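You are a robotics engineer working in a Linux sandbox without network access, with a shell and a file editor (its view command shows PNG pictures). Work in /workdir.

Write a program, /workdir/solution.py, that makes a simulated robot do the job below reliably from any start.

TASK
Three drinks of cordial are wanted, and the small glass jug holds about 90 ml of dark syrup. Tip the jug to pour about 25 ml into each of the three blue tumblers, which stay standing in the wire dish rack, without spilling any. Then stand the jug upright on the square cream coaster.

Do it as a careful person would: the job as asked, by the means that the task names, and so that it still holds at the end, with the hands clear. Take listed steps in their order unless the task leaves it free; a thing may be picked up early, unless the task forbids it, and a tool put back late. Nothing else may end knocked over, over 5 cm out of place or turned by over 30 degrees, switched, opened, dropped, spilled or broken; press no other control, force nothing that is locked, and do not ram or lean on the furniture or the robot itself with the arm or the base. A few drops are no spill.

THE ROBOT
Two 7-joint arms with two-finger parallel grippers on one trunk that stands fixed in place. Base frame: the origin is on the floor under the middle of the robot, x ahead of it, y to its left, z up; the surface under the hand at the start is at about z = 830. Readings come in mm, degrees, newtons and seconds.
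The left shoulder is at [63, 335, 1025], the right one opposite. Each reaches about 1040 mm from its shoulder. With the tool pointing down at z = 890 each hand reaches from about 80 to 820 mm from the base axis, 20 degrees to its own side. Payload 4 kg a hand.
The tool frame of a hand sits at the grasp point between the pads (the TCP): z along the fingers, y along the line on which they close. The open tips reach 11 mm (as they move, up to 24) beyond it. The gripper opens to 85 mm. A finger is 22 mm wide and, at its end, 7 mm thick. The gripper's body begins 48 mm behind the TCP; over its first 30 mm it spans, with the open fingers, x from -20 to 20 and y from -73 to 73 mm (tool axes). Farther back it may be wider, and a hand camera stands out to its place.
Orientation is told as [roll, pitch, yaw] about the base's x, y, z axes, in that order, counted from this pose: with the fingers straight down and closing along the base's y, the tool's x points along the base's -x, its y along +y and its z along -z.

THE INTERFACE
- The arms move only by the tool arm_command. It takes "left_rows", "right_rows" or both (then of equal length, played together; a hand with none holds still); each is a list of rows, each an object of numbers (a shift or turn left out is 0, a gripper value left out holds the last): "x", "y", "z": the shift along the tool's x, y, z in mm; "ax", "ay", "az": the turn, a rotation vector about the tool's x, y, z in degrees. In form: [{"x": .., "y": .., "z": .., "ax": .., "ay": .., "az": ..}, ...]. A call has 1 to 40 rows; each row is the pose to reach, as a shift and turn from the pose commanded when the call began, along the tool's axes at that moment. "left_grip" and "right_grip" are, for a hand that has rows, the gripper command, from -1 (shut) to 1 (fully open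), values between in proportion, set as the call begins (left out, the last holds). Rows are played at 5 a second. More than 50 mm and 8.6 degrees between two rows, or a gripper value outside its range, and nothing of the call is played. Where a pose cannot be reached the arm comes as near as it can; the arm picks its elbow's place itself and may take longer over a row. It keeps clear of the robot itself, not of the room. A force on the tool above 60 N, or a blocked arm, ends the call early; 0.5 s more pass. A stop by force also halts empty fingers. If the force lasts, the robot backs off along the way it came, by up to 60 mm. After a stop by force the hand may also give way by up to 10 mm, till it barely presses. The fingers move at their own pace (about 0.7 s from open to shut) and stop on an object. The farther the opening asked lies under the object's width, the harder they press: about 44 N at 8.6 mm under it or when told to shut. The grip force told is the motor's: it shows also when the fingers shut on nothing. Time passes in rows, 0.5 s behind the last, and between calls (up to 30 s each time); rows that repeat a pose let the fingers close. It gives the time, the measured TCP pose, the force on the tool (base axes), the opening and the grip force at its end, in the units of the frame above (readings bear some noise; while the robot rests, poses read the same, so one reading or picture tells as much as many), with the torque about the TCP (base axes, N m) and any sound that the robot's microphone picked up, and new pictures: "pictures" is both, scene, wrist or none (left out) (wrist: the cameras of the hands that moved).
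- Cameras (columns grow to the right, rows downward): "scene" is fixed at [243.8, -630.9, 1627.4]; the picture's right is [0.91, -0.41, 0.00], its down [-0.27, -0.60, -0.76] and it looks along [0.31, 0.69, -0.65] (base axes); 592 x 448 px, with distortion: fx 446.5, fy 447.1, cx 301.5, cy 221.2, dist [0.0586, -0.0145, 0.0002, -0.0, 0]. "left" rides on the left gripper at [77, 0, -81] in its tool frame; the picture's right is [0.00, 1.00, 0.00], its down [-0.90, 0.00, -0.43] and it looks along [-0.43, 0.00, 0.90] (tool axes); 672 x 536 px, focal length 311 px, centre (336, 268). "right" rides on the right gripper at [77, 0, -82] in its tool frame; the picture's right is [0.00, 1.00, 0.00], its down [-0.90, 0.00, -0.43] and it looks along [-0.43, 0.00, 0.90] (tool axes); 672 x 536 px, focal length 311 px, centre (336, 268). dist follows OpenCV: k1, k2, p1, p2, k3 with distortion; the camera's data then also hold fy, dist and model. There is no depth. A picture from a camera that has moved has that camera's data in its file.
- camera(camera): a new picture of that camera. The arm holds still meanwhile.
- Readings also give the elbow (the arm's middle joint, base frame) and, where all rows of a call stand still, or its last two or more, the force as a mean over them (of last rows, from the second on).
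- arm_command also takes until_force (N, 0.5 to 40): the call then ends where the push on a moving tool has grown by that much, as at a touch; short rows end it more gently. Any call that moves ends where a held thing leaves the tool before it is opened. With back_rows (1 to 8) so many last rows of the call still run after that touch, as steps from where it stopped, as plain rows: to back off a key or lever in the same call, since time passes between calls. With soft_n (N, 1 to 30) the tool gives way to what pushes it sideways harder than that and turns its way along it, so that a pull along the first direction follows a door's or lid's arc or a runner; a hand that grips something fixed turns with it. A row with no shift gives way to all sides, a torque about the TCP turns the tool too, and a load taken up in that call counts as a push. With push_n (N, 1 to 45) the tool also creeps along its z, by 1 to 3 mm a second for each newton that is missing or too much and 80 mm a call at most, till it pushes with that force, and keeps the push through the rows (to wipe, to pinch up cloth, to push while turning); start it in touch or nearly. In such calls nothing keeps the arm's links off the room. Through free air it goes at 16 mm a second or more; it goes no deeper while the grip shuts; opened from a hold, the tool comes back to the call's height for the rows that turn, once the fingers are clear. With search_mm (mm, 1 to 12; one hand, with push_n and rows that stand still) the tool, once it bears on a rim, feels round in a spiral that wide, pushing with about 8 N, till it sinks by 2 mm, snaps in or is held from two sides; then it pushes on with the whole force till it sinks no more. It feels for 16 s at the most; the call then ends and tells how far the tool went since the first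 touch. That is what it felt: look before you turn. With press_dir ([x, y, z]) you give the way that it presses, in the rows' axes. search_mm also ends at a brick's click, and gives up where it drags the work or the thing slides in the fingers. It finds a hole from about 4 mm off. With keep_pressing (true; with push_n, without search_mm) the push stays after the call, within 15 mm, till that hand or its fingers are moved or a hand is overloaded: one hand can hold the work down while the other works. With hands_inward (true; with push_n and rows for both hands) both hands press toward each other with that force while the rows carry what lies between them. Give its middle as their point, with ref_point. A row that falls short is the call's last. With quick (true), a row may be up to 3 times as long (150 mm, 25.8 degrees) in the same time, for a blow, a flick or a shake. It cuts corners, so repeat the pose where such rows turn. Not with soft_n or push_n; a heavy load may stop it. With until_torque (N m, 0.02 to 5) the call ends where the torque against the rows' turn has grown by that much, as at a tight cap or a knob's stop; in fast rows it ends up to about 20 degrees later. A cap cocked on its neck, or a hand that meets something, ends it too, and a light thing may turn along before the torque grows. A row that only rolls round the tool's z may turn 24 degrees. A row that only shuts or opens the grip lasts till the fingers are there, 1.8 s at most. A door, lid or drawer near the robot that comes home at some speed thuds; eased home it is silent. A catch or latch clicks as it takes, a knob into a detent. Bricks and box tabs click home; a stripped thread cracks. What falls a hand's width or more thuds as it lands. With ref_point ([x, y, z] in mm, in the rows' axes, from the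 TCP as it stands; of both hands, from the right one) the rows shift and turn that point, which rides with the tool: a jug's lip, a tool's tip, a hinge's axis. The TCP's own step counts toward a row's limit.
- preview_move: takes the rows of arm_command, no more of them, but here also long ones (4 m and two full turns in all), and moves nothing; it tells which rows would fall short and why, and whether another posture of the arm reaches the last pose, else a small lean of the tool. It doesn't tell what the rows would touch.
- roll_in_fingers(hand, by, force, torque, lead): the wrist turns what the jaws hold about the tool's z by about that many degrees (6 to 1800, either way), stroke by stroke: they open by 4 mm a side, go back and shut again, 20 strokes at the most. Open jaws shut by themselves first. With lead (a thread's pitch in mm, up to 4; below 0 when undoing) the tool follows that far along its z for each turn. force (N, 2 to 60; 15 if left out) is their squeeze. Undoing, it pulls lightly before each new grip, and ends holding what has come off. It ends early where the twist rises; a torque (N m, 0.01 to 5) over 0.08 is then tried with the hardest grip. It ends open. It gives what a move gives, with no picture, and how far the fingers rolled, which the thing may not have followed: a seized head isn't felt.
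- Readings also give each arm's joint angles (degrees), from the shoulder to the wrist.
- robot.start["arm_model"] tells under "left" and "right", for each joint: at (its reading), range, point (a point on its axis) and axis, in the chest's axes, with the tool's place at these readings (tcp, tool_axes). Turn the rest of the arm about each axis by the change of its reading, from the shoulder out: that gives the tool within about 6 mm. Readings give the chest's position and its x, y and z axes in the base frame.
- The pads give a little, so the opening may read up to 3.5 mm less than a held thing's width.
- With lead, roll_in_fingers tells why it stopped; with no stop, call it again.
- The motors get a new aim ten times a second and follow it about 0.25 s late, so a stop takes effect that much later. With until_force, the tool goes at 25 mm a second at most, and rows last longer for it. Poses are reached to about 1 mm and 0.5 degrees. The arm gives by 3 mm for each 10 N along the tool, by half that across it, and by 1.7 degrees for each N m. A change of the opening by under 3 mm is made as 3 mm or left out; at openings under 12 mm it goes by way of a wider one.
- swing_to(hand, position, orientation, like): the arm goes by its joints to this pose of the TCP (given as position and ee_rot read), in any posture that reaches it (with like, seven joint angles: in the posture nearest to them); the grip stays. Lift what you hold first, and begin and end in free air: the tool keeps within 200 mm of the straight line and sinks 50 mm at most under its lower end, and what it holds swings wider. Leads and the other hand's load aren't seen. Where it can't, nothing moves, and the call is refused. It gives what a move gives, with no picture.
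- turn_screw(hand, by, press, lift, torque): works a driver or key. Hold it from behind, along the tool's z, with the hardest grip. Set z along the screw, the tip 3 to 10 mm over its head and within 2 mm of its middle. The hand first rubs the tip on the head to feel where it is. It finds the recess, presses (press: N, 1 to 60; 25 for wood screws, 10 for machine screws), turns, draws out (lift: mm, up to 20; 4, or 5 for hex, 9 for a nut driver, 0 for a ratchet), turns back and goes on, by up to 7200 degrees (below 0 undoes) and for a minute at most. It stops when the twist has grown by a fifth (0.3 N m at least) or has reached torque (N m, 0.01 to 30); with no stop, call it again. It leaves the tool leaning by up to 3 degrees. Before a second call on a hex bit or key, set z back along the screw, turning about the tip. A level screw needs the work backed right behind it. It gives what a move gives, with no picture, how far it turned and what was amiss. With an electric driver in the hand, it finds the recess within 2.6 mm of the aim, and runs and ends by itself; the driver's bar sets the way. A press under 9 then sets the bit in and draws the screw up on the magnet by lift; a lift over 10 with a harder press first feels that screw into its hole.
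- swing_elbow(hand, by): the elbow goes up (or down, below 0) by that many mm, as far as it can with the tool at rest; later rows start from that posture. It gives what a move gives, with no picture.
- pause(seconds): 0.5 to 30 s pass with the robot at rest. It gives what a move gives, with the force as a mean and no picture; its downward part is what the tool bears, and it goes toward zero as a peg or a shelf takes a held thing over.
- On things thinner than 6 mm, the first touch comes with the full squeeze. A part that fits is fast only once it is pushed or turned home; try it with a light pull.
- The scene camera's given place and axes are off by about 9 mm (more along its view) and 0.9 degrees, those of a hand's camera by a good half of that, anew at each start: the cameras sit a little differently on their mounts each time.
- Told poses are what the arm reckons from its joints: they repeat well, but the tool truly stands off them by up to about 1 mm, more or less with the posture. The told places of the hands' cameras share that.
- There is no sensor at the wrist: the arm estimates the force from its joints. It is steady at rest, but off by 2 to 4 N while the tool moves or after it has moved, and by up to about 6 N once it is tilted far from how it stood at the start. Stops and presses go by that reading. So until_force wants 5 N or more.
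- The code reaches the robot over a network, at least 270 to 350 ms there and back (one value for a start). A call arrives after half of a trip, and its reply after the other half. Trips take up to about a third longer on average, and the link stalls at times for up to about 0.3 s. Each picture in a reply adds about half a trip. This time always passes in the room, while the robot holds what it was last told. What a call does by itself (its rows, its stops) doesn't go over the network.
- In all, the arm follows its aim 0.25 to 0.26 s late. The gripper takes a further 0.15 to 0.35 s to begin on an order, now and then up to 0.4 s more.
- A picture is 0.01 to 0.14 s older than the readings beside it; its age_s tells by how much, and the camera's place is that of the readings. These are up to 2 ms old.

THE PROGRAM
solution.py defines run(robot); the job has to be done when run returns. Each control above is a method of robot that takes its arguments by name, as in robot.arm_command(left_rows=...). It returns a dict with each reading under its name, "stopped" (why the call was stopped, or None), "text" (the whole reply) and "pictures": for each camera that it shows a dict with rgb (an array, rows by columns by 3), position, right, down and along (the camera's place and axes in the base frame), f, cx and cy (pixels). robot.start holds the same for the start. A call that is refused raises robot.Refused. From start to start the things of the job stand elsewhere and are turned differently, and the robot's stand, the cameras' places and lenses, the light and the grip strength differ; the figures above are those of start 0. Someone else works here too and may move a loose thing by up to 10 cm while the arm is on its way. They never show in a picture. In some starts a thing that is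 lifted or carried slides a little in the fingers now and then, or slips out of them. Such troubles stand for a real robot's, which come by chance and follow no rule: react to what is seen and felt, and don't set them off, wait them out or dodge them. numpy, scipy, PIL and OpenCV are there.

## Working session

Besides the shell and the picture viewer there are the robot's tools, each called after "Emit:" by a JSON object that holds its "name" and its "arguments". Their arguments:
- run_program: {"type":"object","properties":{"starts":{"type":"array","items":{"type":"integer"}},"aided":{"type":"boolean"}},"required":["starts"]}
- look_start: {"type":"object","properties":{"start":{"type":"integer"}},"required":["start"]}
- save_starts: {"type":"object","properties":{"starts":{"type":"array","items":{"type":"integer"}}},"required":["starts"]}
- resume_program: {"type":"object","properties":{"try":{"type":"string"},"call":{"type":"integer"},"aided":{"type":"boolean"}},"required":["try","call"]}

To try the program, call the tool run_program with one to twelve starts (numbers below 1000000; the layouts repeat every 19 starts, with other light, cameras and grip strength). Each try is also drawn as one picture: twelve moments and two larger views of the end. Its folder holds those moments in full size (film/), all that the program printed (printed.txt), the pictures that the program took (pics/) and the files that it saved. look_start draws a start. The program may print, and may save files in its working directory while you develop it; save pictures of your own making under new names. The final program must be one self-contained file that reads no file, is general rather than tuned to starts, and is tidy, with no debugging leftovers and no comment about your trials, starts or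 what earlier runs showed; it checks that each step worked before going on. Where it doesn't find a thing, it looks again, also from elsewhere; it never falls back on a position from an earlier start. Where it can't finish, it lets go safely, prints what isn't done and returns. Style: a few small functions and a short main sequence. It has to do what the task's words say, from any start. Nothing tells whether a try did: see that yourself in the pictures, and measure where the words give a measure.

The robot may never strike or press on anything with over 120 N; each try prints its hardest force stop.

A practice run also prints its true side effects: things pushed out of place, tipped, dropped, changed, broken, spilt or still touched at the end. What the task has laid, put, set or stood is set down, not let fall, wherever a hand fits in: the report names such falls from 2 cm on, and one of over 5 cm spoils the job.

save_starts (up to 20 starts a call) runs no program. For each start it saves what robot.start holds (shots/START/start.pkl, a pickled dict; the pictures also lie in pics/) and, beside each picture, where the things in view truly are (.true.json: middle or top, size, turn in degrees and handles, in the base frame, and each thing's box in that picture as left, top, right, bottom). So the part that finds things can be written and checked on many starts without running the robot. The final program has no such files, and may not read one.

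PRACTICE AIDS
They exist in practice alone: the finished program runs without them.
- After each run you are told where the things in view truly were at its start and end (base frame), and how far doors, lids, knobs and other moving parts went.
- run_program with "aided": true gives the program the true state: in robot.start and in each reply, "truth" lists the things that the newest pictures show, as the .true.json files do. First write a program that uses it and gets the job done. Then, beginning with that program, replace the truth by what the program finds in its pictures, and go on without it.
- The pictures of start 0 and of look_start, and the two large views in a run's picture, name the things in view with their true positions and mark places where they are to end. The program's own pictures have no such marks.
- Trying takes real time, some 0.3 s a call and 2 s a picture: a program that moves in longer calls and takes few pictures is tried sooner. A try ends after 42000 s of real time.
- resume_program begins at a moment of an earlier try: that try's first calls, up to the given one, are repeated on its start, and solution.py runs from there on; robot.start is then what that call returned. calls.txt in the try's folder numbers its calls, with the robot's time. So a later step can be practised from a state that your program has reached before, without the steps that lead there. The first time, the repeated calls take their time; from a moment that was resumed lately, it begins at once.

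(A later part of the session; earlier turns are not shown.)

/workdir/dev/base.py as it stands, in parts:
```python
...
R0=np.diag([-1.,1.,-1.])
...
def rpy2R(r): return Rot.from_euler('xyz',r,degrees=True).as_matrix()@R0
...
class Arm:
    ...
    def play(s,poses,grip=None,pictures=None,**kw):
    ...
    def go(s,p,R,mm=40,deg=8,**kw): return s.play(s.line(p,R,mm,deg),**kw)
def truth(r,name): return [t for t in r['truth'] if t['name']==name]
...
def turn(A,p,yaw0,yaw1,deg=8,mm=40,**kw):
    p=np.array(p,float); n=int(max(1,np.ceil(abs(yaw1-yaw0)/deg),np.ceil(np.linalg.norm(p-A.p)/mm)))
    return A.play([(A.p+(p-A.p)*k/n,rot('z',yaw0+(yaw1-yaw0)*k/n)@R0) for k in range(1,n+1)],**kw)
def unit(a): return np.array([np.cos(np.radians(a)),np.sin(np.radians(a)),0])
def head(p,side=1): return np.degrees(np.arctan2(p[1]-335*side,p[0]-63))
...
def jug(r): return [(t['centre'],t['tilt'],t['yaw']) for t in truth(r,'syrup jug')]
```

View /workdir/pics/a.png

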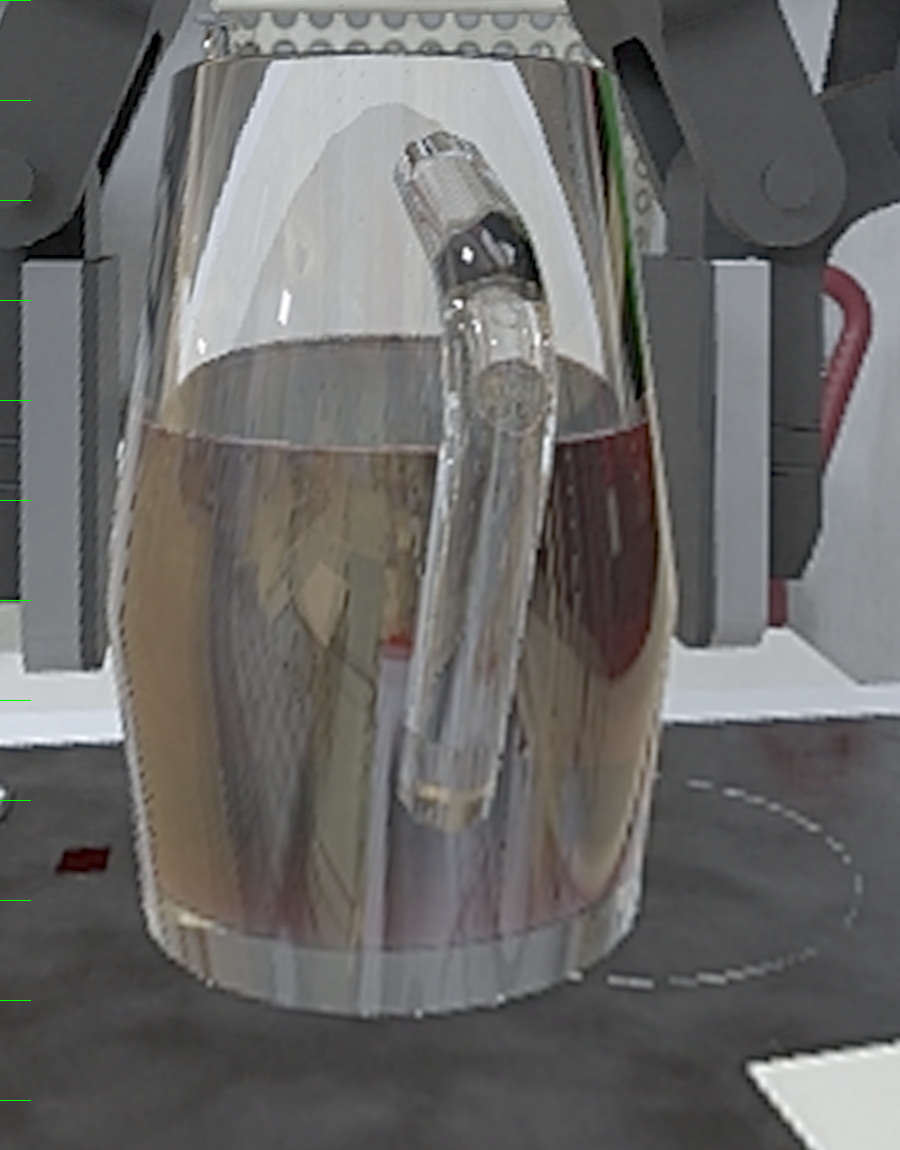

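```bash
cd /workdir; cat > dev/geo.py <<'E'
import numpy as np
def held(tilt,head=0,prof=((5,30,80),(22.1,25.5,19.7))):
    z=np.linspace(prof[0][0],80,301); r=np.interp(z,*prof); t=np.radians(max(tilt,.01))
    top=80*np.cos(t)-prof[1][-1]*np.sin(t)+head
    x=np.clip((top-z*np.cos(t))/np.sin(t)/r,-1,1)
    return np.trapezoid(r*r*(np.pi-np.arccos(x)+x*np.sqrt(1-x*x)),z)/1000
if __name__=='__main__':
    for t in range(30,100,5): print(t,[round(held(t,h),1) for h in (0,1,2,3)])
    def box(x0,x1,y,b0,b1,n=5): return np.array([(a,c,-b) for a in np.linspace(x0,x1,n) for c in np.linspace(-y,y,n) for b in np.linspace(b0,b1,n)])
    a=np.linspace(0,2*np.pi,36,endpoint=False)
    cyl=lambda r,b0,b1: np.array([(r*np.cos(t),r*np.sin(t),-b) for t in a for b in np.linspace(b0,b1,12)])
    parts={'cam':box(72,97,13,82,117),'mod':box(0,80,42,140,168),'box':box(-62,-36,18,80,122),'body':cyl(40,90,310),'links':box(-20,20,62,20,90)}
    zz=np.linspace(0,80,17); jug=np.array([(r*np.cos(t),r*np.sin(t),z-80) for z,r in zip(zz,np.interp(zz,(0,30,80),(24.5,28,22.3))) for t in a])
    from scipy.spatial.transform import Rotation as Rot
    rot=lambda ax,d: Rot.from_euler(ax,d,degrees=True).as_matrix()
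    def clear(lam,depth,H,tilt,d,h,k=0):
        J=rot('z',H)@rot('y',-tilt); lip=np.array([-22.3,0,0]); o=d*rot('z',H)[:,0]+[0,0,h]-J@lip
        R=J@rot('y',-lam)@np.diag([1,-1,-1]); tcp=o+J@[0,0,-depth]
        out={}
        P={n:tcp+p@R.T for n,p in parts.items()}; P['jug']=o+jug@J.T
        def mn(f): return min((round(f(p).min()),n) for n,p in P.items())
        out['shelf']=mn(lambda p:np.hypot(np.maximum(7-p[:,0],0),np.maximum(np.abs(p[:,2]-215.5)-7.5,0)))
        cup=lambda x,y,z,r:(lambda p:np.hypot(np.maximum(np.hypot(p[:,0]-x,p[:,1]-y)-r,0),np.maximum(p[:,2]-z,0)))
        out['cups']=min(mn(cup(0,80*(j-k),0,35)) for j in (0,-1,-2)) if k==0 else min(mn(cup(0,80*(j+k),0,35)) for j in (0,-1,-2))
        out['pot']=mn(cup(-90,-100+80*k,-20,37))
        out['skim']=mn(lambda p:np.hypot(np.maximum(np.hypot(p[:,0]+10,p[:,1]+190-80*k)-34,0),np.maximum(242-p[:,2],0)))
        return out
    for lam in (0,8,15):
        print('lam',lam)
        for H,tilt,d,h,k in [(-25,30,-60,74,0),(-25,35,-30,70,0),(-25,40,-20,66,0),(-25,40,-8,66,0),(-25,45,-8,58,0),(-10,45,-8,58,0),(-25,50,-8,52,0),(-25,60,-8,42,0),(-30,60,-8,56,1),(-30,75,-8,35,1),(-35,90,0,35,2),(-35,90,0,50,2),(-12,90,0,45,2)]:
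            print('  ',(H,tilt,d,h,k),clear(lam,38,H,tilt,d,h,k))
E
python3 dev/geo.py
```

```text
30 [np.float64(109.9), np.float64(111.4), np.float64(113.0), np.float64(114.4)]
35 [np.float64(106.1), np.float64(107.9), np.float64(109.6), np.float64(111.2)]
40 [np.float64(101.7), np.float64(103.7), np.float64(105.5), np.float64(107.3)]
45 [np.float64(96.4), np.float64(98.5), np.float64(100.6), np.float64(102.7)]
50 [np.float64(89.5), np.float64(92.0), np.float64(94.4), np.float64(96.8)]
55 [np.float64(80.9), np.float64(83.7), np.float64(86.5), np.float64(89.2)]
60 [np.float64(70.3), np.float64(73.5), np.float64(76.6), np.float64(79.7)]
65 [np.float64(57.7), np.float64(61.0), np.float64(64.4), np.float64(67.7)]
70 [np.float64(44.9), np.float64(48.1), np.float64(51.4), np.float64(54.8)]
75 [np.float64(32.8), np.float64(35.8), np.float64(39.0), np.float64(42.2)]
80 [np.float64(21.7), np.float64(24.5), np.float64(27.4), np.float64(30.4)]
85 [np.float64(12.1), np.float64(14.5), np.float64(17.1), np.float64(19.8)]
90 [np.float64(4.4), np.float64(6.3), np.float64(8.3), np.float64(10.6)]
95 [np.float64(0.4), np.float64(1.2), np.float64(2.4), np.float64(3.9)]
lam 0
   (-25, 30, -60, 74, 0) {'shelf': (6, 'cam'), 'cups': (4, 'jug'), 'pot': (80, 'jug'), 'skim': (133, 'mod')}
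   (-25, 35, -30, 70, 0) {'shelf': (0, 'mod'), 'cups': (3, 'jug'), 'pot': (83, 'links'), 'skim': (124, 'mod')}
   (-25, 40, -20, 66, 0) {'shelf': (0, 'mod'), 'cups': (3, 'jug'), 'pot': (83, 'links'), 'skim': (126, 'mod')}
   (-25, 40, -8, 66, 0) {'shelf': (0, 'mod'), 'cups': (7, 'jug'), 'pot': (85, 'links'), 'skim': (120, 'mod')}
   (-25, 45, -8, 58, 0) {'shelf': (1, 'mod'), 'cups': (7, 'jug'), 'pot': (80, 'links'), 'skim': (128, 'mod')}
   (-10, 45, -8, 58, 0) {'shelf': (9, 'mod'), 'cups': (7, 'jug'), 'pot': (88, 'links'), 'skim': (122, 'mod')}
   (-25, 50, -8, 52, 0) {'shelf': (14, 'cam'), 'cups': (8, 'jug'), 'pot': (76, 'links'), 'skim': (137, 'mod')}
   (-25, 60, -8, 42, 0) {'shelf': (29, 'cam'), 'cups': (10, 'jug'), 'pot': (71, 'links'), 'skim': (156, 'mod')}
   (-30, 60, -8, 56, 1) {'shelf': (16, 'cam'), 'cups': (23, 'jug'), 'pot': (63, 'box'), 'skim': (84, 'cam')}
   (-30, 75, -8, 35, 1) {'shelf': (50, 'cam'), 'cups': (17, 'jug'), 'pot': (29, 'box'), 'skim': (110, 'cam')}
   (-35, 90, 0, 35, 2) {'shelf': (64, 'cam'), 'cups': (7, 'box'), 'pot': (15, 'box'), 'skim': (90, 'cam')}
   (-35, 90, 0, 50, 2) {'shelf': (53, 'cam'), 'cups': (12, 'box'), 'pot': (30, 'box'), 'skim': (76, 'cam')}
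   (-12, 90, 0, 45, 2) {'shelf': (64, 'cam'), 'cups': (9, 'box'), 'pot': (25, 'box'), 'skim': (78, 'cam')}
lam 8
   (-25, 30, -60, 74, 0) {'shelf': (16, 'cam'), 'cups': (4, 'jug'), 'pot': (80, 'jug'), 'skim': (147, 'mod')}
   (-25, 35, -30, 70, 0) {'shelf': (5, 'cam'), 'cups': (3, 'jug'), 'pot': (80, 'links'), 'skim': (137, 'mod')}
   (-25, 40, -20, 66, 0) {'shelf': (7, 'cam'), 'cups': (3, 'jug'), 'pot': (79, 'links'), 'skim': (139, 'mod')}
   (-25, 40, -8, 66, 0) {'shelf': (6, 'cam'), 'cups': (7, 'jug'), 'pot': (82, 'links'), 'skim': (132, 'mod')}
   (-25, 45, -8, 58, 0) {'shelf': (13, 'cam'), 'cups': (7, 'jug'), 'pot': (77, 'links'), 'skim': (142, 'mod')}
   (-10, 45, -8, 58, 0) {'shelf': (14, 'cam'), 'cups': (7, 'jug'), 'pot': (85, 'links'), 'skim': (131, 'mod')}
   (-25, 50, -8, 52, 0) {'shelf': (23, 'cam'), 'cups': (8, 'jug'), 'pot': (73, 'links'), 'skim': (152, 'mod')}
   (-25, 60, -8, 42, 0) {'shelf': (43, 'cam'), 'cups': (10, 'jug'), 'pot': (69, 'links'), 'skim': (166, 'cam')}
   (-30, 60, -8, 56, 1) {'shelf': (30, 'cam'), 'cups': (23, 'jug'), 'pot': (49, 'box'), 'skim': (93, 'cam')}
   (-30, 75, -8, 35, 1) {'shelf': (63, 'cam'), 'cups': (17, 'box'), 'pot': (18, 'box'), 'skim': (123, 'cam')}
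   (-35, 90, 0, 35, 2) {'shelf': (80, 'cam'), 'cups': (0, 'box'), 'pot': (0, 'box'), 'skim': (106, 'cam')}
   (-35, 90, 0, 50, 2) {'shelf': (69, 'cam'), 'cups': (0, 'box'), 'pot': (14, 'box'), 'skim': (92, 'cam')}
   (-12, 90, 0, 45, 2) {'shelf': (82, 'cam'), 'cups': (0, 'box'), 'pot': (9, 'box'), 'skim': (93, 'cam')}
lam 15
   (-25, 30, -60, 74, 0) {'shelf': (28, 'cam'), 'cups': (4, 'jug'), 'pot': (78, 'links'), 'skim': (160, 'mod')}
   (-25, 35, -30, 70, 0) {'shelf': (17, 'cam'), 'cups': (3, 'jug'), 'pot': (77, 'links'), 'skim': (149, 'mod')}
   (-25, 40, -20, 66, 0) {'shelf': (19, 'cam'), 'cups': (3, 'jug'), 'pot': (76, 'links'), 'skim': (152, 'mod')}
   (-25, 40, -8, 66, 0) {'shelf': (13, 'cam'), 'cups': (7, 'jug'), 'pot': (79, 'links'), 'skim': (145, 'mod')}
   (-25, 45, -8, 58, 0) {'shelf': (26, 'cam'), 'cups': (7, 'jug'), 'pot': (74, 'links'), 'skim': (155, 'mod')}
   (-10, 45, -8, 58, 0) {'shelf': (28, 'cam'), 'cups': (7, 'jug'), 'pot': (80, 'box'), 'skim': (140, 'mod')}
   (-25, 50, -8, 52, 0) {'shelf': (36, 'cam'), 'cups': (8, 'jug'), 'pot': (71, 'links'), 'skim': (162, 'cam')}
   (-25, 60, -8, 42, 0) {'shelf': (54, 'cam'), 'cups': (10, 'jug'), 'pot': (65, 'links'), 'skim': (174, 'cam')}
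   (-30, 60, -8, 56, 1) {'shelf': (40, 'cam'), 'cups': (23, 'jug'), 'pot': (38, 'box'), 'skim': (103, 'cam')}
   (-30, 75, -8, 35, 1) {'shelf': (77, 'cam'), 'cups': (11, 'box'), 'pot': (9, 'box'), 'skim': (136, 'cam')}
   (-35, 90, 0, 35, 2) {'shelf': (95, 'cam'), 'cups': (0, 'box'), 'pot': (0, 'body'), 'skim': (120, 'cam')}
   (-35, 90, 0, 50, 2) {'shelf': (83, 'cam'), 'cups': (0, 'box'), 'pot': (4, 'body'), 'skim': (106, 'cam')}
   (-12, 90, 0, 45, 2) {'shelf': (97, 'cam'), 'cups': (0, 'box'), 'pot': (5, 'body'), 'skim': (107, 'cam')}
```

```bash
cd /workdir; cat > dev/e6.py <<'E'
def run(robot):
    import json
    A=Arm(robot,'right'); L=Arm(robot,'left'); log=[]
    def note(r,tag):
        j=truth(r,'syrup jug'); p=np.array(r['left_position']); R=rpy2R(r['left_ee_rot'])
        if j:
            j=j[0]; tt=np.degrees(np.arccos(-R[2,2]))
            print('NOTE',tag,r['clock'],np.round(R.T@(np.array(j['centre'])-p),1),'tilt',j['tilt'],round(tt,1),'yaw',j['yaw'],r['left_ee_rot'][2],j['foot_top_z'],'open',r['left_opening'],r['stopped'])
    turn(A,[420,-520,1200],0,-30)
    r=robot.start; yaw0=0; depth=41
    for k in range(3):
        j=truth(r,'syrup jug')[0]; phi=j['yaw']+90+180; c=np.array(j['centre'])+11.5*unit(phi)
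        h=head(c); yaw=180+h-np.clip((h-phi+180)%360-180,-160,160)
        r=turn(L,[c[0],c[1],945],yaw0,yaw,pictures='wrist'); yaw0=yaw; note(r,'hover')
        j=truth(r,'syrup jug')[0]; c=np.array(j['centre'])+11.5*unit(phi)
        L.go([c[0],c[1],945],L.R,mm=20)
        L.go([c[0],c[1],910-depth],L.R,mm=20)
        r=L.play([(L.p,L.R)]*7,grip=0,pictures='wrist'); note(r,'grip')
        r=L.go([c[0],c[1],910-depth+15],L.R,mm=5)
        if not r['stopped']: r=L.go([c[0],c[1],1000],L.R,mm=15,pictures='wrist'); note(r,'lifted')
        if not r['stopped']: break
        print('NOTE lost'); L.play([(L.p,L.R)]*5,grip=1); r=L.go([c[0],c[1],1000],L.R,pictures='wrist')
    r=turn(L,[480,0,1030],yaw,0,deg=6,mm=20,pictures='wrist'); note(r,'turned')
    for k in range(6):
        r=L.go([520,0 if k%2 else 120,1050],rot('y',-33 if k%3<2 else -20)@R0,mm=15,deg=3)
        if r['stopped']: print('NOTE lost'); return
        r=L.play([(L.p,L.R)]*20,pictures='wrist'); note(r,'tilted')
E
cat dev/base.py dev/e6.py > solution.py
```

```text
(no output)
```

Emit:
{"name": "run_program", "arguments": {"starts": [0,1,2,3,4,5,6,7], "aided": true}}

```text
start 0: the program ran to its end; ended at 72 s after 20 calls; force stops 0; side effects: syrup jug is still touched; picture: runs/008_start0/film.png
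truly, at the start (base frame, mm): syrup jug middle [380.0, -215.0, 870.0], turned 119.0 degrees; plastic tumbler middle [808.0, 20.0, 913.0], turned 0.0 degrees; plastic tumbler middle [808.0, -60.0, 913.0], turned 0.0 degrees; plastic tumbler middle [808.0, -140.0, 913.0], turned 0.0 degrees; pulp coaster middle [689.0, 324.0, 837.0], turned -172.0 degrees; induction hob power button middle [405.0, 115.0, 838.0], slid to -0.0 (shut 0.0, open 2.0); induction hob right up button middle [405.0, 205.0, 838.0], slid to -0.0 (shut 0.0, open 2.0); induction hob right down button middle [405.0, 245.0, 838.0], slid to -0.0 (shut 0.0, open 2.0); induction hob right zone button middle [405.0, 295.0, 838.0], slid to -0.0 (shut 0.0, open 2.0); dish cloth middle [554.0, -102.0, 831.0], its own corners [[445.0, 37.0, 831.0], [441.0, -230.0, 831.0], [655.0, -237.0, 831.0], [659.0, 30.0, 832.0]], 100% lying open
truly, at the end (base frame, mm): syrup jug middle [533.0, -1.0, 1053.0], turned -94.0 degrees; plastic tumbler middle [808.0, -140.0, 913.0], turned 0.0 degrees; pulp coaster middle [689.0, 324.0, 837.0], turned -172.0 degrees; dish cloth middle [554.0, -102.0, 831.0], its own corners [[445.0, 37.0, 831.0], [441.0, -230.0, 831.0], [655.0, -237.0, 831.0], [659.0, 30.0, 832.0]], 100% lying open; chopstick pot middle [718.0, -80.0, 903.0], turned 0.0 degrees; dish rack middle [768.0, -100.0, 892.0], turned -90.0 degrees; chopstick drawer middle [491.0, -60.0, 710.0], slid to 0.0 (shut 0.0, open 351.0); steel cup middle [748.0, -220.0, 888.0], turned 0.0 degrees; skimmer middle [798.0, -170.0, 1369.0], turned -90.0 degrees; kitchen tap middle [800.0, -572.0, 986.0], turned to -0.0 degrees (shut 0.0, open 28.0)
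truly, parts that move: induction hob power button slides from 0 (shut) to 2 (open) mm: -0 at the start, -0 to -0 on the way, -0 at the end; induction hob right up button slides from 0 (shut) to 2 (open) mm: -0 at the start, -0 to -0 on the way, -0 at the end; induction hob right down button slides from 0 (shut) to 2 (open) mm: -0 at the start, -0 to -0 on the way, -0 at the end; induction hob right zone button slides from 0 (shut) to 2 (open) mm: -0 at the start, -0 to -0 on the way, -0 at the end; kitchen tap turns from 0 (shut) to 28 (open) degrees: -0 at the start, -0 to -0 on the way, -0 at the end; chopstick drawer slides from 0 (shut) to 351 (open) mm: 0 at the start, 0 to 0 on the way, 0 at the end; bowl drawer slides from 0 (shut) to 351 (open) mm: 0 at the start, 0 to 0 on the way, 0 at the end; induction hob left up button slides from 0 (shut) to 2 (open) mm: -0 at the start, -0 to -0 on the way, -0 at the end
39], 'opening': 55.8, 'finger_force': 43.4, 'joint angles': [38.5, 21.3, -14.4, 89.7, 38.9, 53.9, 109.8], 'elbow': [182.0, 240.0, 1418.0], "left joints allow a turn about the tool's z of": [70.0, -360.0]}
left err 0.5 0.1 {'stopped': None, 'clock': 56.9, 'position': [519.7, -0.4, 1050.1], 'ee_rot': [0.1, -33.1, 0.0], 'ft_force': [0.0, -0.1, -2.0], 'mean force': [-0.07, -0.09, -1.94], 'ft_torque': [0.19, 0.27, 0.39], 'opening': 55.8, 'finger_force': 43.8, 'joint angles': [38.3, 21.2, -14.5, 89.7, 38.7, 53.8, 109.9], 'elbow': [181.7, 240.8, 1418.0], "left joints allow a turn about the tool's z of": [70.0, -360.0]}
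NOTE tilted 56.9 [-13.5  -0.6   1.8] tilt 32 33.1 yaw -93.0 0.0 [1000.0, 1112.0] open 55.8 None
left err 0.1 0.1 {'stopped': None, 'clock': 59.5, 'position': [520.0, 120.1, 1050.0], 'ee_rot': [0.1, -33.1, 0.0], 'ft_force': [-0.4, -1.4, -0.2], 'ft_torque': [0.25, 0.19, 0.46], 'opening': 55.8, 'finger_force': 43.5, 'joint angles': [24.0, 10.6, -13.9, 104.0, 33.1, 43.0, 122.8], 'elbow': [132.0, 303.9, 1439.0], "left joints allow a turn about the tool's z of": [60.0, -360.0]}
left err 0.3 0.1 {'stopped': None, 'clock': 64.3, 'position': [520.1, 119.7, 1049.9], 'ee_rot': [0.1, -33.1, 0.0], 'ft_force': [-0.3, -1.4, -0.4], 'mean force': [-0.45, -1.43, -0.26], 'ft_torque': [0.22, 0.17, 0.45], 'opening': 55.8, 'finger_force': 44.1, 'joint angles': [24.0, 10.7, -13.9, 104.0, 33.2, 43.0, 122.7], 'elbow': [132.0, 303.9, 1439.0], "left joints allow a turn about the tool's z of": [60.0, -360.0]}
NOTE tilted 64.3 [-13.3  -0.7   1.4] tilt 32 33.1 yaw -93.0 0.0 [1000.0, 1112.0] open 55.8 None
left err 0.9 0.3 {'stopped': None, 'clock': 66.9, 'position': [520.2, -0.4, 1049.2], 'ee_rot': [0.2, -20.2, -0.1], 'ft_force': [0.5, -0.5, -1.2], 'ft_torque': [0.08, 0.29, 0.28], 'opening': 55.8, 'finger_force': 43.6, 'joint angles': [33.0, 26.0, -16.1, 76.9, 23.9, 65.7, 125.7], 'elbow': [215.8, 235.0, 1404.1], "left joints allow a turn about the tool's z of": [60.0, -360.0]}
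left err 0.5 0.4 {'stopped': None, 'clock': 71.7, 'position': [520.2, -0.1, 1049.6], 'ee_rot': [0.2, -20.3, 0.0], 'ft_force': [0.2, -0.7, -1.1], 'mean force': [0.37, -0.52, -0.97], 'ft_torque': [0.11, 0.26, 0.27], 'opening': 55.8, 'finger_force': 44.1, 'joint angles': [32.9, 25.9, -16.1, 77.0, 23.9, 65.5, 125.8], 'elbow': [216.2, 236.1, 1404.2], "left joints allow a turn about the tool's z of": [60.0, -360.0]}
NOTE tilted 71.7 [-13.2  -0.9   1.2] tilt 19 20.3 yaw -94.0 0.0 [1001.0, 1105.0] open 55.8 None

start 1: the program ran to its end; ended at 65 s after 20 calls; force stops 0; side effects: syrup jug is still touched; picture: runs/008_start1/film.png
truly, at the start (base frame, mm): syrup jug middle [297.0, -127.0, 870.0], turned -29.0 degrees; plastic tumbler middle [758.0, -30.0, 913.0], turned 0.0 degrees; plastic tumbler middle [758.0, -110.0, 913.0], turned 0.0 degrees; plastic tumbler middle [758.0, -190.0, 913.0], turned 0.0 degrees; pulp coaster middle [622.0, 201.0, 837.0], turned 109.0 degrees; induction hob right up button middle [355.0, 155.0, 838.0], slid to -0.0 (shut 0.0, open 2.0); induction hob right down button middle [355.0, 195.0, 838.0], slid to -0.0 (shut 0.0, open 2.0); induction hob power button middle [355.0, 65.0, 838.0], slid to -0.0 (shut 0.0, open 2.0); induction hob right zone button middle [355.0, 245.0, 838.0], slid to -0.0 (shut 0.0, open 2.0); dish cloth middle [504.0, -152.0, 831.0], its own corners [[395.0, -13.0, 831.0], [391.0, -280.0, 831.0], [605.0, -287.0, 831.0], [609.0, -20.0, 832.0]], 100% lying open; skimmer middle [748.0, -220.0, 1369.0], turned -90.0 degrees; chopstick pot middle [668.0, -130.0, 903.0], turned 0.0 degrees
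truly, at the end (base frame, mm): syrup jug middle [531.0, 0.0, 1055.0], turned -90.0 degrees; plastic tumbler middle [758.0, -30.0, 913.0], turned 0.0 degrees; plastic tumbler middle [758.0, -110.0, 913.0], turned 0.0 degrees; plastic tumbler middle [758.0, -190.0, 913.0], turned 0.0 degrees; pulp coaster middle [622.0, 201.0, 837.0], turned 109.0 degrees; chopstick pot middle [668.0, -130.0, 903.0], turned 0.0 degrees; dish cloth middle [504.0, -152.0, 831.0], its own corners [[395.0, -13.0, 831.0], [391.0, -280.0, 831.0], [605.0, -287.0, 831.0], [609.0, -20.0, 832.0]], 100% lying open; induction hob power button middle [355.0, 65.0, 838.0], slid to -0.0 (shut 0.0, open 2.0); induction hob right up button middle [355.0, 155.0, 838.0], slid to -0.0 (shut 0.0, open 2.0); dish rack middle [718.0, -150.0, 892.0], turned -90.0 degrees; induction hob right down button middle [355.0, 195.0, 838.0], slid to -0.0 (shut 0.0, open 2.0); induction hob right zone button middle [355.0, 245.0, 838.0], slid to -0.0 (shut 0.0, open 2.0); steel cup middle [698.0, -270.0, 888.0], turned 0.0 degrees; skimmer middle [748.0, -220.0, 1369.0], turned -90.0 degrees; wooden spatula middle [752.0, -329.0, 1331.0], turned -90.0 degrees; kitchen tap middle [750.0, -622.0, 986.0], turned to -0.0 degrees (shut 0.0, open 28.0)
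truly, parts that move: induction hob right up button slides from 0 (shut) to 2 (open) mm: -0 at the start, -0 to -0 on the way, -0 at the end; induction hob right down button slides from 0 (shut) to 2 (open) mm: -0 at the start, -0 to -0 on the way, -0 at the end; induction hob power button slides from 0 (shut) to 2 (open) mm: -0 at the start, -0 to -0 on the way, -0 at the end; induction hob right zone button slides from 0 (shut) to 2 (open) mm: -0 at the start, -0 to -0 on the way, -0 at the end; chopstick drawer slides from 0 (shut) to 351 (open) mm: 0 at the start, 0 to 0 on the way, 0 at the end; bowl drawer slides from 0 (shut) to 351 (open) mm: 0 at the start, 0 to 0 on the way, 0 at the end; induction hob left up button slides from 0 (shut) to 2 (open) mm: -0 at the start, -0 to -0 on the way, -0 at the end; induction hob left down button slides from 0 (shut) to 2 (open) mm: -0 at the start, -0 to -0 on the way, -0 at the end
, 'opening': 55.4, 'finger_force': 36.2, 'joint angles': [42.4, 20.7, -8.5, 90.0, 35.9, 52.3, 112.2], 'elbow': [173.2, 234.1, 1418.9], "left joints allow a turn about the tool's z of": [70.0, -360.0]}
left err 0.6 0.1 {'stopped': None, 'clock': 50.0, 'position': [520.5, -0.3, 1049.9], 'ee_rot': [0.0, -33.1, -0.1], 'ft_force': [0.2, 0.8, -3.3], 'mean force': [0.3, 0.85, -3.41], 'ft_torque': [-0.14, -0.04, -0.24], 'opening': 55.4, 'finger_force': 36.1, 'joint angles': [42.3, 20.7, -8.5, 90.0, 35.8, 52.2, 112.3], 'elbow': [173.1, 235.0, 1418.9], "left joints allow a turn about the tool's z of": [70.0, -360.0]}
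NOTE tilted 50.0 [-12.4   0.3  -1.6] tilt 33 33.1 yaw -90.0 -0.1 [1002.0, 1113.0] open 55.4 None
left err 0.9 0.1 {'stopped': None, 'clock': 52.6, 'position': [519.8, 120.2, 1050.9], 'ee_rot': [-0.1, -33.1, 0.0], 'ft_force': [1.9, -0.3, -3.7], 'ft_torque': [0.11, -0.12, -0.1], 'opening': 55.4, 'finger_force': 35.9, 'joint angles': [28.8, 10.1, -7.9, 104.2, 30.9, 42.1, 124.9], 'elbow': [126.9, 300.0, 1439.0], "left joints allow a turn about the tool's z of": [50.0, -360.0]}
left err 0.3 0.1 {'stopped': None, 'clock': 57.5, 'position': [520.1, 120.0, 1049.7], 'ee_rot': [0.0, -33.1, -0.1], 'ft_force': [1.8, -0.6, -4.2], 'mean force': [1.68, -0.64, -4.22], 'ft_torque': [0.13, -0.15, -0.06], 'opening': 55.4, 'finger_force': 36.0, 'joint angles': [28.9, 10.2, -7.9, 104.3, 31.0, 42.1, 124.8], 'elbow': [126.9, 299.1, 1438.9], "left joints allow a turn about the tool's z of": [50.0, -360.0]}
NOTE tilted 57.5 [-11.4   0.   -1.3] tilt 33 33.1 yaw -90.0 -0.1 [1002.0, 1113.0] open 55.4 None
left err 0.3 0.3 {'stopped': None, 'clock': 60.2, 'position': [520.1, -0.3, 1050.1], 'ee_rot': [-0.2, -20.1, 0.2], 'ft_force': [2.6, -0.2, -3.2], 'ft_torque': [-0.01, 0.23, -0.15], 'opening': 55.4, 'finger_force': 35.2, 'joint angles': [36.3, 25.3, -10.4, 77.1, 20.4, 64.6, 128.1], 'elbow': [206.9, 228.9, 1406.0], "left joints allow a turn about the tool's z of": [50.0, -360.0]}
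left err 0.3 0.3 {'stopped': None, 'clock': 65.1, 'position': [520.1, 0.2, 1050.2], 'ee_rot': [-0.2, -20.1, 0.2], 'ft_force': [2.7, -0.4, -3.4], 'mean force': [2.65, -0.39, -3.42], 'ft_torque': [0.03, 0.23, -0.15], 'opening': 55.4, 'finger_force': 35.5, 'joint angles': [36.2, 25.2, -10.4, 77.2, 20.4, 64.7, 128.1], 'elbow': [206.9, 228.9, 1406.0], "left joints allow a turn about the tool's z of": [50.0, -360.0]}
NOTE tilted 65.1 [-11.9  -0.2  -0.8] tilt 20 20.1 yaw -90.0 0.2 [1004.0, 1107.0] open 55.4 None

start 2: the program ran to its end; ended at 66 s after 20 calls; force stops 0; side effects: syrup jug is still touched; picture: runs/008_start2/film.png
truly, at the start (base frame, mm): syrup jug middle [335.0, -131.0, 870.0], turned -107.0 degrees; plastic tumbler middle [758.0, -30.0, 913.0], turned 0.0 degrees; plastic tumbler middle [758.0, -110.0, 913.0], turned 0.0 degrees; plastic tumbler middle [758.0, -190.0, 913.0], turned 0.0 degrees; pulp coaster middle [622.0, 98.0, 837.0], turned 66.0 degrees; induction hob power button middle [355.0, 65.0, 838.0], slid to -0.0 (shut 0.0, open 2.0); induction hob right up button middle [355.0, 155.0, 838.0], slid to -0.0 (shut 0.0, open 2.0); induction hob right down button middle [355.0, 195.0, 838.0], slid to -0.0 (shut 0.0, open 2.0); induction hob right zone button middle [355.0, 245.0, 838.0], slid to -0.0 (shut 0.0, open 2.0); dish cloth middle [504.0, -152.0, 831.0], its own corners [[395.0, -13.0, 831.0], [391.0, -280.0, 831.0], [605.0, -287.0, 831.0], [609.0, -20.0, 832.0]], 100% lying open; skimmer middle [748.0, -220.0, 1369.0], turned -90.0 degrees
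truly, at the end (base frame, mm): syrup jug middle [531.0, 0.0, 1055.0], turned -90.0 degrees; plastic tumbler middle [758.0, -30.0, 913.0], turned 0.0 degrees; plastic tumbler middle [758.0, -110.0, 913.0], turned 0.0 degrees; plastic tumbler middle [758.0, -190.0, 913.0], turned 0.0 degrees; pulp coaster middle [622.0, 98.0, 837.0], turned 66.0 degrees; chopstick pot middle [668.0, -130.0, 903.0], turned 0.0 degrees; dish cloth middle [504.0, -152.0, 831.0], its own corners [[395.0, -13.0, 831.0], [391.0, -280.0, 831.0], [605.0, -287.0, 831.0], [609.0, -20.0, 832.0]], 100% lying open; induction hob power button middle [355.0, 65.0, 838.0], slid to -0.0 (shut 0.0, open 2.0); induction hob right up button middle [355.0, 155.0, 838.0], slid to -0.0 (shut 0.0, open 2.0); dish rack middle [718.0, -150.0, 892.0], turned -90.0 degrees; induction hob right down button middle [355.0, 195.0, 838.0], slid to -0.0 (shut 0.0, open 2.0); steel cup middle [698.0, -270.0, 888.0], turned 0.0 degrees; chopstick drawer middle [441.0, -110.0, 710.0], slid to 0.0 (shut 0.0, open 351.0); skimmer middle [748.0, -220.0, 1369.0], turned -90.0 degrees; wooden spatula middle [752.0, -329.0, 1331.0], turned -90.0 degrees; kitchen tap middle [750.0, -622.0, 986.0], turned to -0.0 degrees (shut 0.0, open 28.0)
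truly, parts that move: induction hob power button slides from 0 (shut) to 2 (open) mm: -0 at the start, -0 to -0 on the way, -0 at the end; induction hob right up button slides from 0 (shut) to 2 (open) mm: -0 at the start, -0 to -0 on the way, -0 at the end; induction hob right down button slides from 0 (shut) to 2 (open) mm: -0 at the start, -0 to -0 on the way, -0 at the end; induction hob right zone button slides from 0 (shut) to 2 (open) mm: -0 at the start, -0 to -0 on the way, -0 at the end; kitchen tap turns from 0 (shut) to 28 (open) degrees: -0 at the start, -0 to -0 on the way, -0 at the end; chopstick drawer slides from 0 (shut) to 351 (open) mm: 0 at the start, 0 to 0 on the way, 0 at the end; bowl drawer slides from 0 (shut) to 351 (open) mm: 0 at the start, 0 to 0 on the way, 0 at the end
[-0.02, 0.36, 0.1], 'opening': 55.6, 'finger_force': 36.5, 'joint angles': [50.5, 20.2, 2.7, 90.5, 30.8, 50.2, 116.0], 'elbow': [157.0, 221.1, 1420.2], "left joints allow a turn about the tool's z of": [70.0, -360.0]}
left err 1.0 0.1 {'stopped': None, 'clock': 51.1, 'position': [519.1, 0.2, 1049.7], 'ee_rot': [0.1, -33.1, -0.1], 'ft_force': [0.4, 0.7, -1.6], 'mean force': [0.42, 0.71, -1.68], 'ft_torque': [-0.02, 0.42, -0.02], 'opening': 55.6, 'finger_force': 36.3, 'joint angles': [50.4, 20.1, 2.6, 90.5, 30.6, 50.3, 116.1], 'elbow': [156.9, 222.0, 1419.9], "left joints allow a turn about the tool's z of": [70.0, -360.0]}
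NOTE tilted 51.1 [-12.3  -0.2  -0.7] tilt 33 33.1 yaw -90.0 -0.1 [1002.0, 1112.0] open 55.6 None
left err 0.3 0.1 {'stopped': None, 'clock': 53.7, 'position': [519.8, 120.2, 1050.0], 'ee_rot': [0.0, -33.1, -0.1], 'ft_force': [0.2, -0.5, -2.6], 'ft_torque': [0.17, 0.0, 0.18], 'opening': 55.6, 'finger_force': 36.5, 'joint angles': [38.3, 9.8, 3.2, 104.6, 27.8, 41.0, 127.6], 'elbow': [119.9, 290.0, 1439.1], "left joints allow a turn about the tool's z of": [50.0, -360.0]}
left err 0.2 0.1 {'stopped': None, 'clock': 58.6, 'position': [519.9, 120.0, 1049.8], 'ee_rot': [0.1, -33.1, -0.1], 'ft_force': [0.3, -0.4, -2.2], 'mean force': [0.22, -0.43, -2.31], 'ft_torque': [0.15, 0.01, 0.19], 'opening': 55.6, 'finger_force': 36.7, 'joint angles': [38.4, 9.9, 3.2, 104.6, 27.8, 41.1, 127.5], 'elbow': [119.9, 289.1, 1438.9], "left joints allow a turn about the tool's z of": [50.0, -360.0]}
NOTE tilted 58.6 [-12.4   0.   -0.5] tilt 33 33.1 yaw -90.0 -0.1 [1002.0, 1112.0] open 55.6 None
left err 0.8 0.2 {'stopped': None, 'clock': 61.2, 'position': [519.4, -0.0, 1049.5], 'ee_rot': [0.0, -20.0, 0.2], 'ft_force': [0.8, -0.4, -3.2], 'ft_torque': [0.06, 0.29, 0.07], 'opening': 55.6, 'finger_force': 36.5, 'joint angles': [42.7, 24.8, -0.4, 77.4, 15.3, 63.7, 131.7], 'elbow': [194.0, 214.0, 1407.1], "left joints allow a turn about the tool's z of": [50.0, -360.0]}
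left err 0.7 0.2 {'stopped': None, 'clock': 66.1, 'position': [519.7, 0.3, 1049.5], 'ee_rot': [-0.1, -20.1, 0.2], 'ft_force': [1.3, -1.2, -2.9], 'mean force': [1.26, -1.17, -3.0], 'ft_torque': [0.14, 0.34, 0.14], 'opening': 55.6, 'finger_force': 36.7, 'joint angles': [42.6, 24.7, -0.4, 77.5, 15.3, 63.5, 131.7], 'elbow': [193.0, 215.0, 1407.0], "left joints allow a turn about the tool's z of": [50.0, -360.0]}
NOTE tilted 66.1 [-12.5  -0.3  -1.3] tilt 20 20.1 yaw -90.0 0.2 [1003.0, 1106.0] open 55.6 None

start 3: the program ran to its end; ended at 66 s after 20 calls; force stops 0; side effects: syrup jug is still touched; picture: runs/008_start3/film.png
truly, at the start (base frame, mm): syrup jug middle [303.0, -68.0, 870.0], turned -80.0 degrees; plastic tumbler middle [758.0, 20.0, 913.0], turned 0.0 degrees; plastic tumbler middle [758.0, -60.0, 913.0], turned 0.0 degrees; plastic tumbler middle [758.0, -140.0, 913.0], turned 0.0 degrees; pulp coaster middle [575.0, 229.0, 837.0], turned 154.0 degrees; induction hob power button middle [355.0, 115.0, 838.0], slid to -0.0 (shut 0.0, open 2.0); induction hob right up button middle [355.0, 205.0, 838.0], slid to -0.0 (shut 0.0, open 2.0); induction hob right down button middle [355.0, 245.0, 838.0], slid to -0.0 (shut 0.0, open 2.0); induction hob right zone button middle [355.0, 295.0, 838.0], slid to -0.0 (shut 0.0, open 2.0); dish cloth middle [504.0, -102.0, 831.0], its own corners [[395.0, 37.0, 831.0], [391.0, -230.0, 831.0], [605.0, -237.0, 831.0], [609.0, 30.0, 832.0]], 100% lying open; skimmer middle [748.0, -170.0, 1369.0], turned -90.0 degrees; wooden spatula middle [752.0, -279.0, 1331.0], turned -90.0 degrees; chopstick pot middle [668.0, -80.0, 903.0], turned 0.0 degrees
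truly, at the end (base frame, mm): syrup jug middle [530.0, 0.0, 1054.0], turned -89.0 degrees; plastic tumbler middle [758.0, 20.0, 913.0], turned 0.0 degrees; plastic tumbler middle [758.0, -60.0, 913.0], turned 0.0 degrees; plastic tumbler middle [758.0, -140.0, 913.0], turned 0.0 degrees; pulp coaster middle [575.0, 229.0, 837.0], turned 154.0 degrees; chopstick pot middle [668.0, -80.0, 903.0], turned 0.0 degrees; dish cloth middle [504.0, -102.0, 831.0], its own corners [[395.0, 37.0, 831.0], [391.0, -230.0, 831.0], [605.0, -237.0, 831.0], [609.0, 30.0, 832.0]], 100% lying open; induction hob power button middle [355.0, 115.0, 838.0], slid to -0.0 (shut 0.0, open 2.0); dish rack middle [718.0, -100.0, 892.0], turned -90.0 degrees; steel cup middle [698.0, -220.0, 888.0], turned 0.0 degrees; induction hob right up button middle [355.0, 205.0, 838.0], slid to -0.0 (shut 0.0, open 2.0); induction hob right down button middle [355.0, 245.0, 838.0], slid to -0.0 (shut 0.0, open 2.0); skimmer middle [748.0, -170.0, 1369.0], turned -90.0 degrees; kitchen tap middle [750.0, -572.0, 986.0], turned to -0.0 degrees (shut 0.0, open 28.0); induction hob right zone button middle [355.0, 295.0, 838.0], slid to -0.0 (shut 0.0, open 2.0); wooden spatula middle [752.0, -279.0, 1331.0], turned -90.0 degrees
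truly, parts that move: induction hob power button slides from 0 (shut) to 2 (open) mm: -0 at the start, -0 to -0 on the way, -0 at the end; induction hob right up button slides from 0 (shut) to 2 (open) mm: -0 at the start, -0 to -0 on the way, -0 at the end; induction hob right down button slides from 0 (shut) to 2 (open) mm: -0 at the start, -0 to -0 on the way, -0 at the end; induction hob right zone button slides from 0 (shut) to 2 (open) mm: -0 at the start, -0 to -0 on the way, -0 at the end; chopstick drawer slides from 0 (shut) to 351 (open) mm: 0 at the start, 0 to 0 on the way, 0 at the end; bowl drawer slides from 0 (shut) to 351 (open) mm: 0 at the start, 0 to 0 on the way, 0 at the end; kitchen tap turns from 0 (shut) to 28 (open) degrees: -0 at the start, -0 to -0 on the way, -0 at the end
0.07], 'opening': 56.2, 'finger_force': 42.0, 'joint angles': [43.2, 20.7, -7.4, 89.7, 35.1, 52.5, 112.7], 'elbow': [172.2, 233.1, 1419.1], "left joints allow a turn about the tool's z of": [70.0, -360.0]}
left err 0.6 0.2 {'stopped': None, 'clock': 50.9, 'position': [520.3, -0.3, 1049.6], 'ee_rot': [0.1, -32.9, 0.1], 'ft_force': [-0.4, -2.0, -1.8], 'mean force': [-0.44, -1.93, -1.78], 'ft_torque': [0.22, 0.12, 0.09], 'opening': 56.2, 'finger_force': 41.7, 'joint angles': [43.1, 20.7, -7.4, 89.7, 35.1, 52.4, 112.7], 'elbow': [172.2, 233.1, 1419.1], "left joints allow a turn about the tool's z of": [70.0, -360.0]}
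NOTE tilted 50.9 [-10.8   0.3  -0.6] tilt 33 32.9 yaw -89.0 0.1 [1001.0, 1112.0] open 56.2 None
left err 0.4 0.1 {'stopped': None, 'clock': 53.5, 'position': [519.7, 119.8, 1049.9], 'ee_rot': [0.0, -32.9, 0.1], 'ft_force': [-0.6, 0.3, -1.6], 'ft_torque': [-0.12, -0.02, 0.12], 'opening': 56.2, 'finger_force': 42.0, 'joint angles': [29.8, 10.3, -6.8, 104.0, 30.5, 42.4, 125.0], 'elbow': [126.9, 298.1, 1439.0], "left joints allow a turn about the tool's z of": [50.0, -360.0]}
left err 0.7 0.2 {'stopped': None, 'clock': 58.4, 'position': [519.9, 119.4, 1049.7], 'ee_rot': [0.1, -32.9, 0.1], 'ft_force': [-0.3, 0.6, -1.6], 'mean force': [-0.39, 0.56, -1.67], 'ft_torque': [-0.15, -0.02, 0.11], 'opening': 56.2, 'finger_force': 41.1, 'joint angles': [29.9, 10.4, -6.8, 104.0, 30.6, 42.4, 124.9], 'elbow': [128.0, 296.9, 1439.0], "left joints allow a turn about the tool's z of": [50.0, -360.0]}
NOTE tilted 58.4 [-11.6   0.6  -1.2] tilt 33 32.9 yaw -89.0 0.1 [1001.0, 1112.0] open 56.2 None
left err 1.9 0.3 {'stopped': None, 'clock': 60.9, 'position': [519.2, -1.0, 1048.6], 'ee_rot': [-0.3, -20.0, 0.2], 'ft_force': [0.8, 0.8, -2.5], 'ft_torque': [-0.22, 0.22, 0.16], 'opening': 56.2, 'finger_force': 41.7, 'joint angles': [36.7, 25.3, -9.8, 77.3, 20.0, 64.5, 128.2], 'elbow': [206.9, 227.9, 1406.2], "left joints allow a turn about the tool's z of": [50.0, -360.0]}
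left err 0.5 0.3 {'stopped': None, 'clock': 65.7, 'position': [520.2, -0.4, 1049.7], 'ee_rot': [-0.3, -20.1, 0.2], 'ft_force': [0.8, -0.2, -2.1], 'mean force': [0.83, -0.19, -2.09], 'ft_torque': [-0.07, 0.22, 0.17], 'opening': 56.2, 'finger_force': 41.4, 'joint angles': [36.6, 25.2, -9.8, 77.2, 20.0, 64.5, 128.3], 'elbow': [206.1, 228.0, 1406.0], "left joints allow a turn about the tool's z of": [50.0, -360.0]}
NOTE tilted 65.7 [-10.7   0.4  -0.7] tilt 20 20.1 yaw -89.0 0.2 [1003.0, 1106.0] open 56.2 None

start 4: the program ran to its end; ended at 68 s after 20 calls; force stops 0; side effects: syrup jug is still touched; picture: runs/008_start4/film.png
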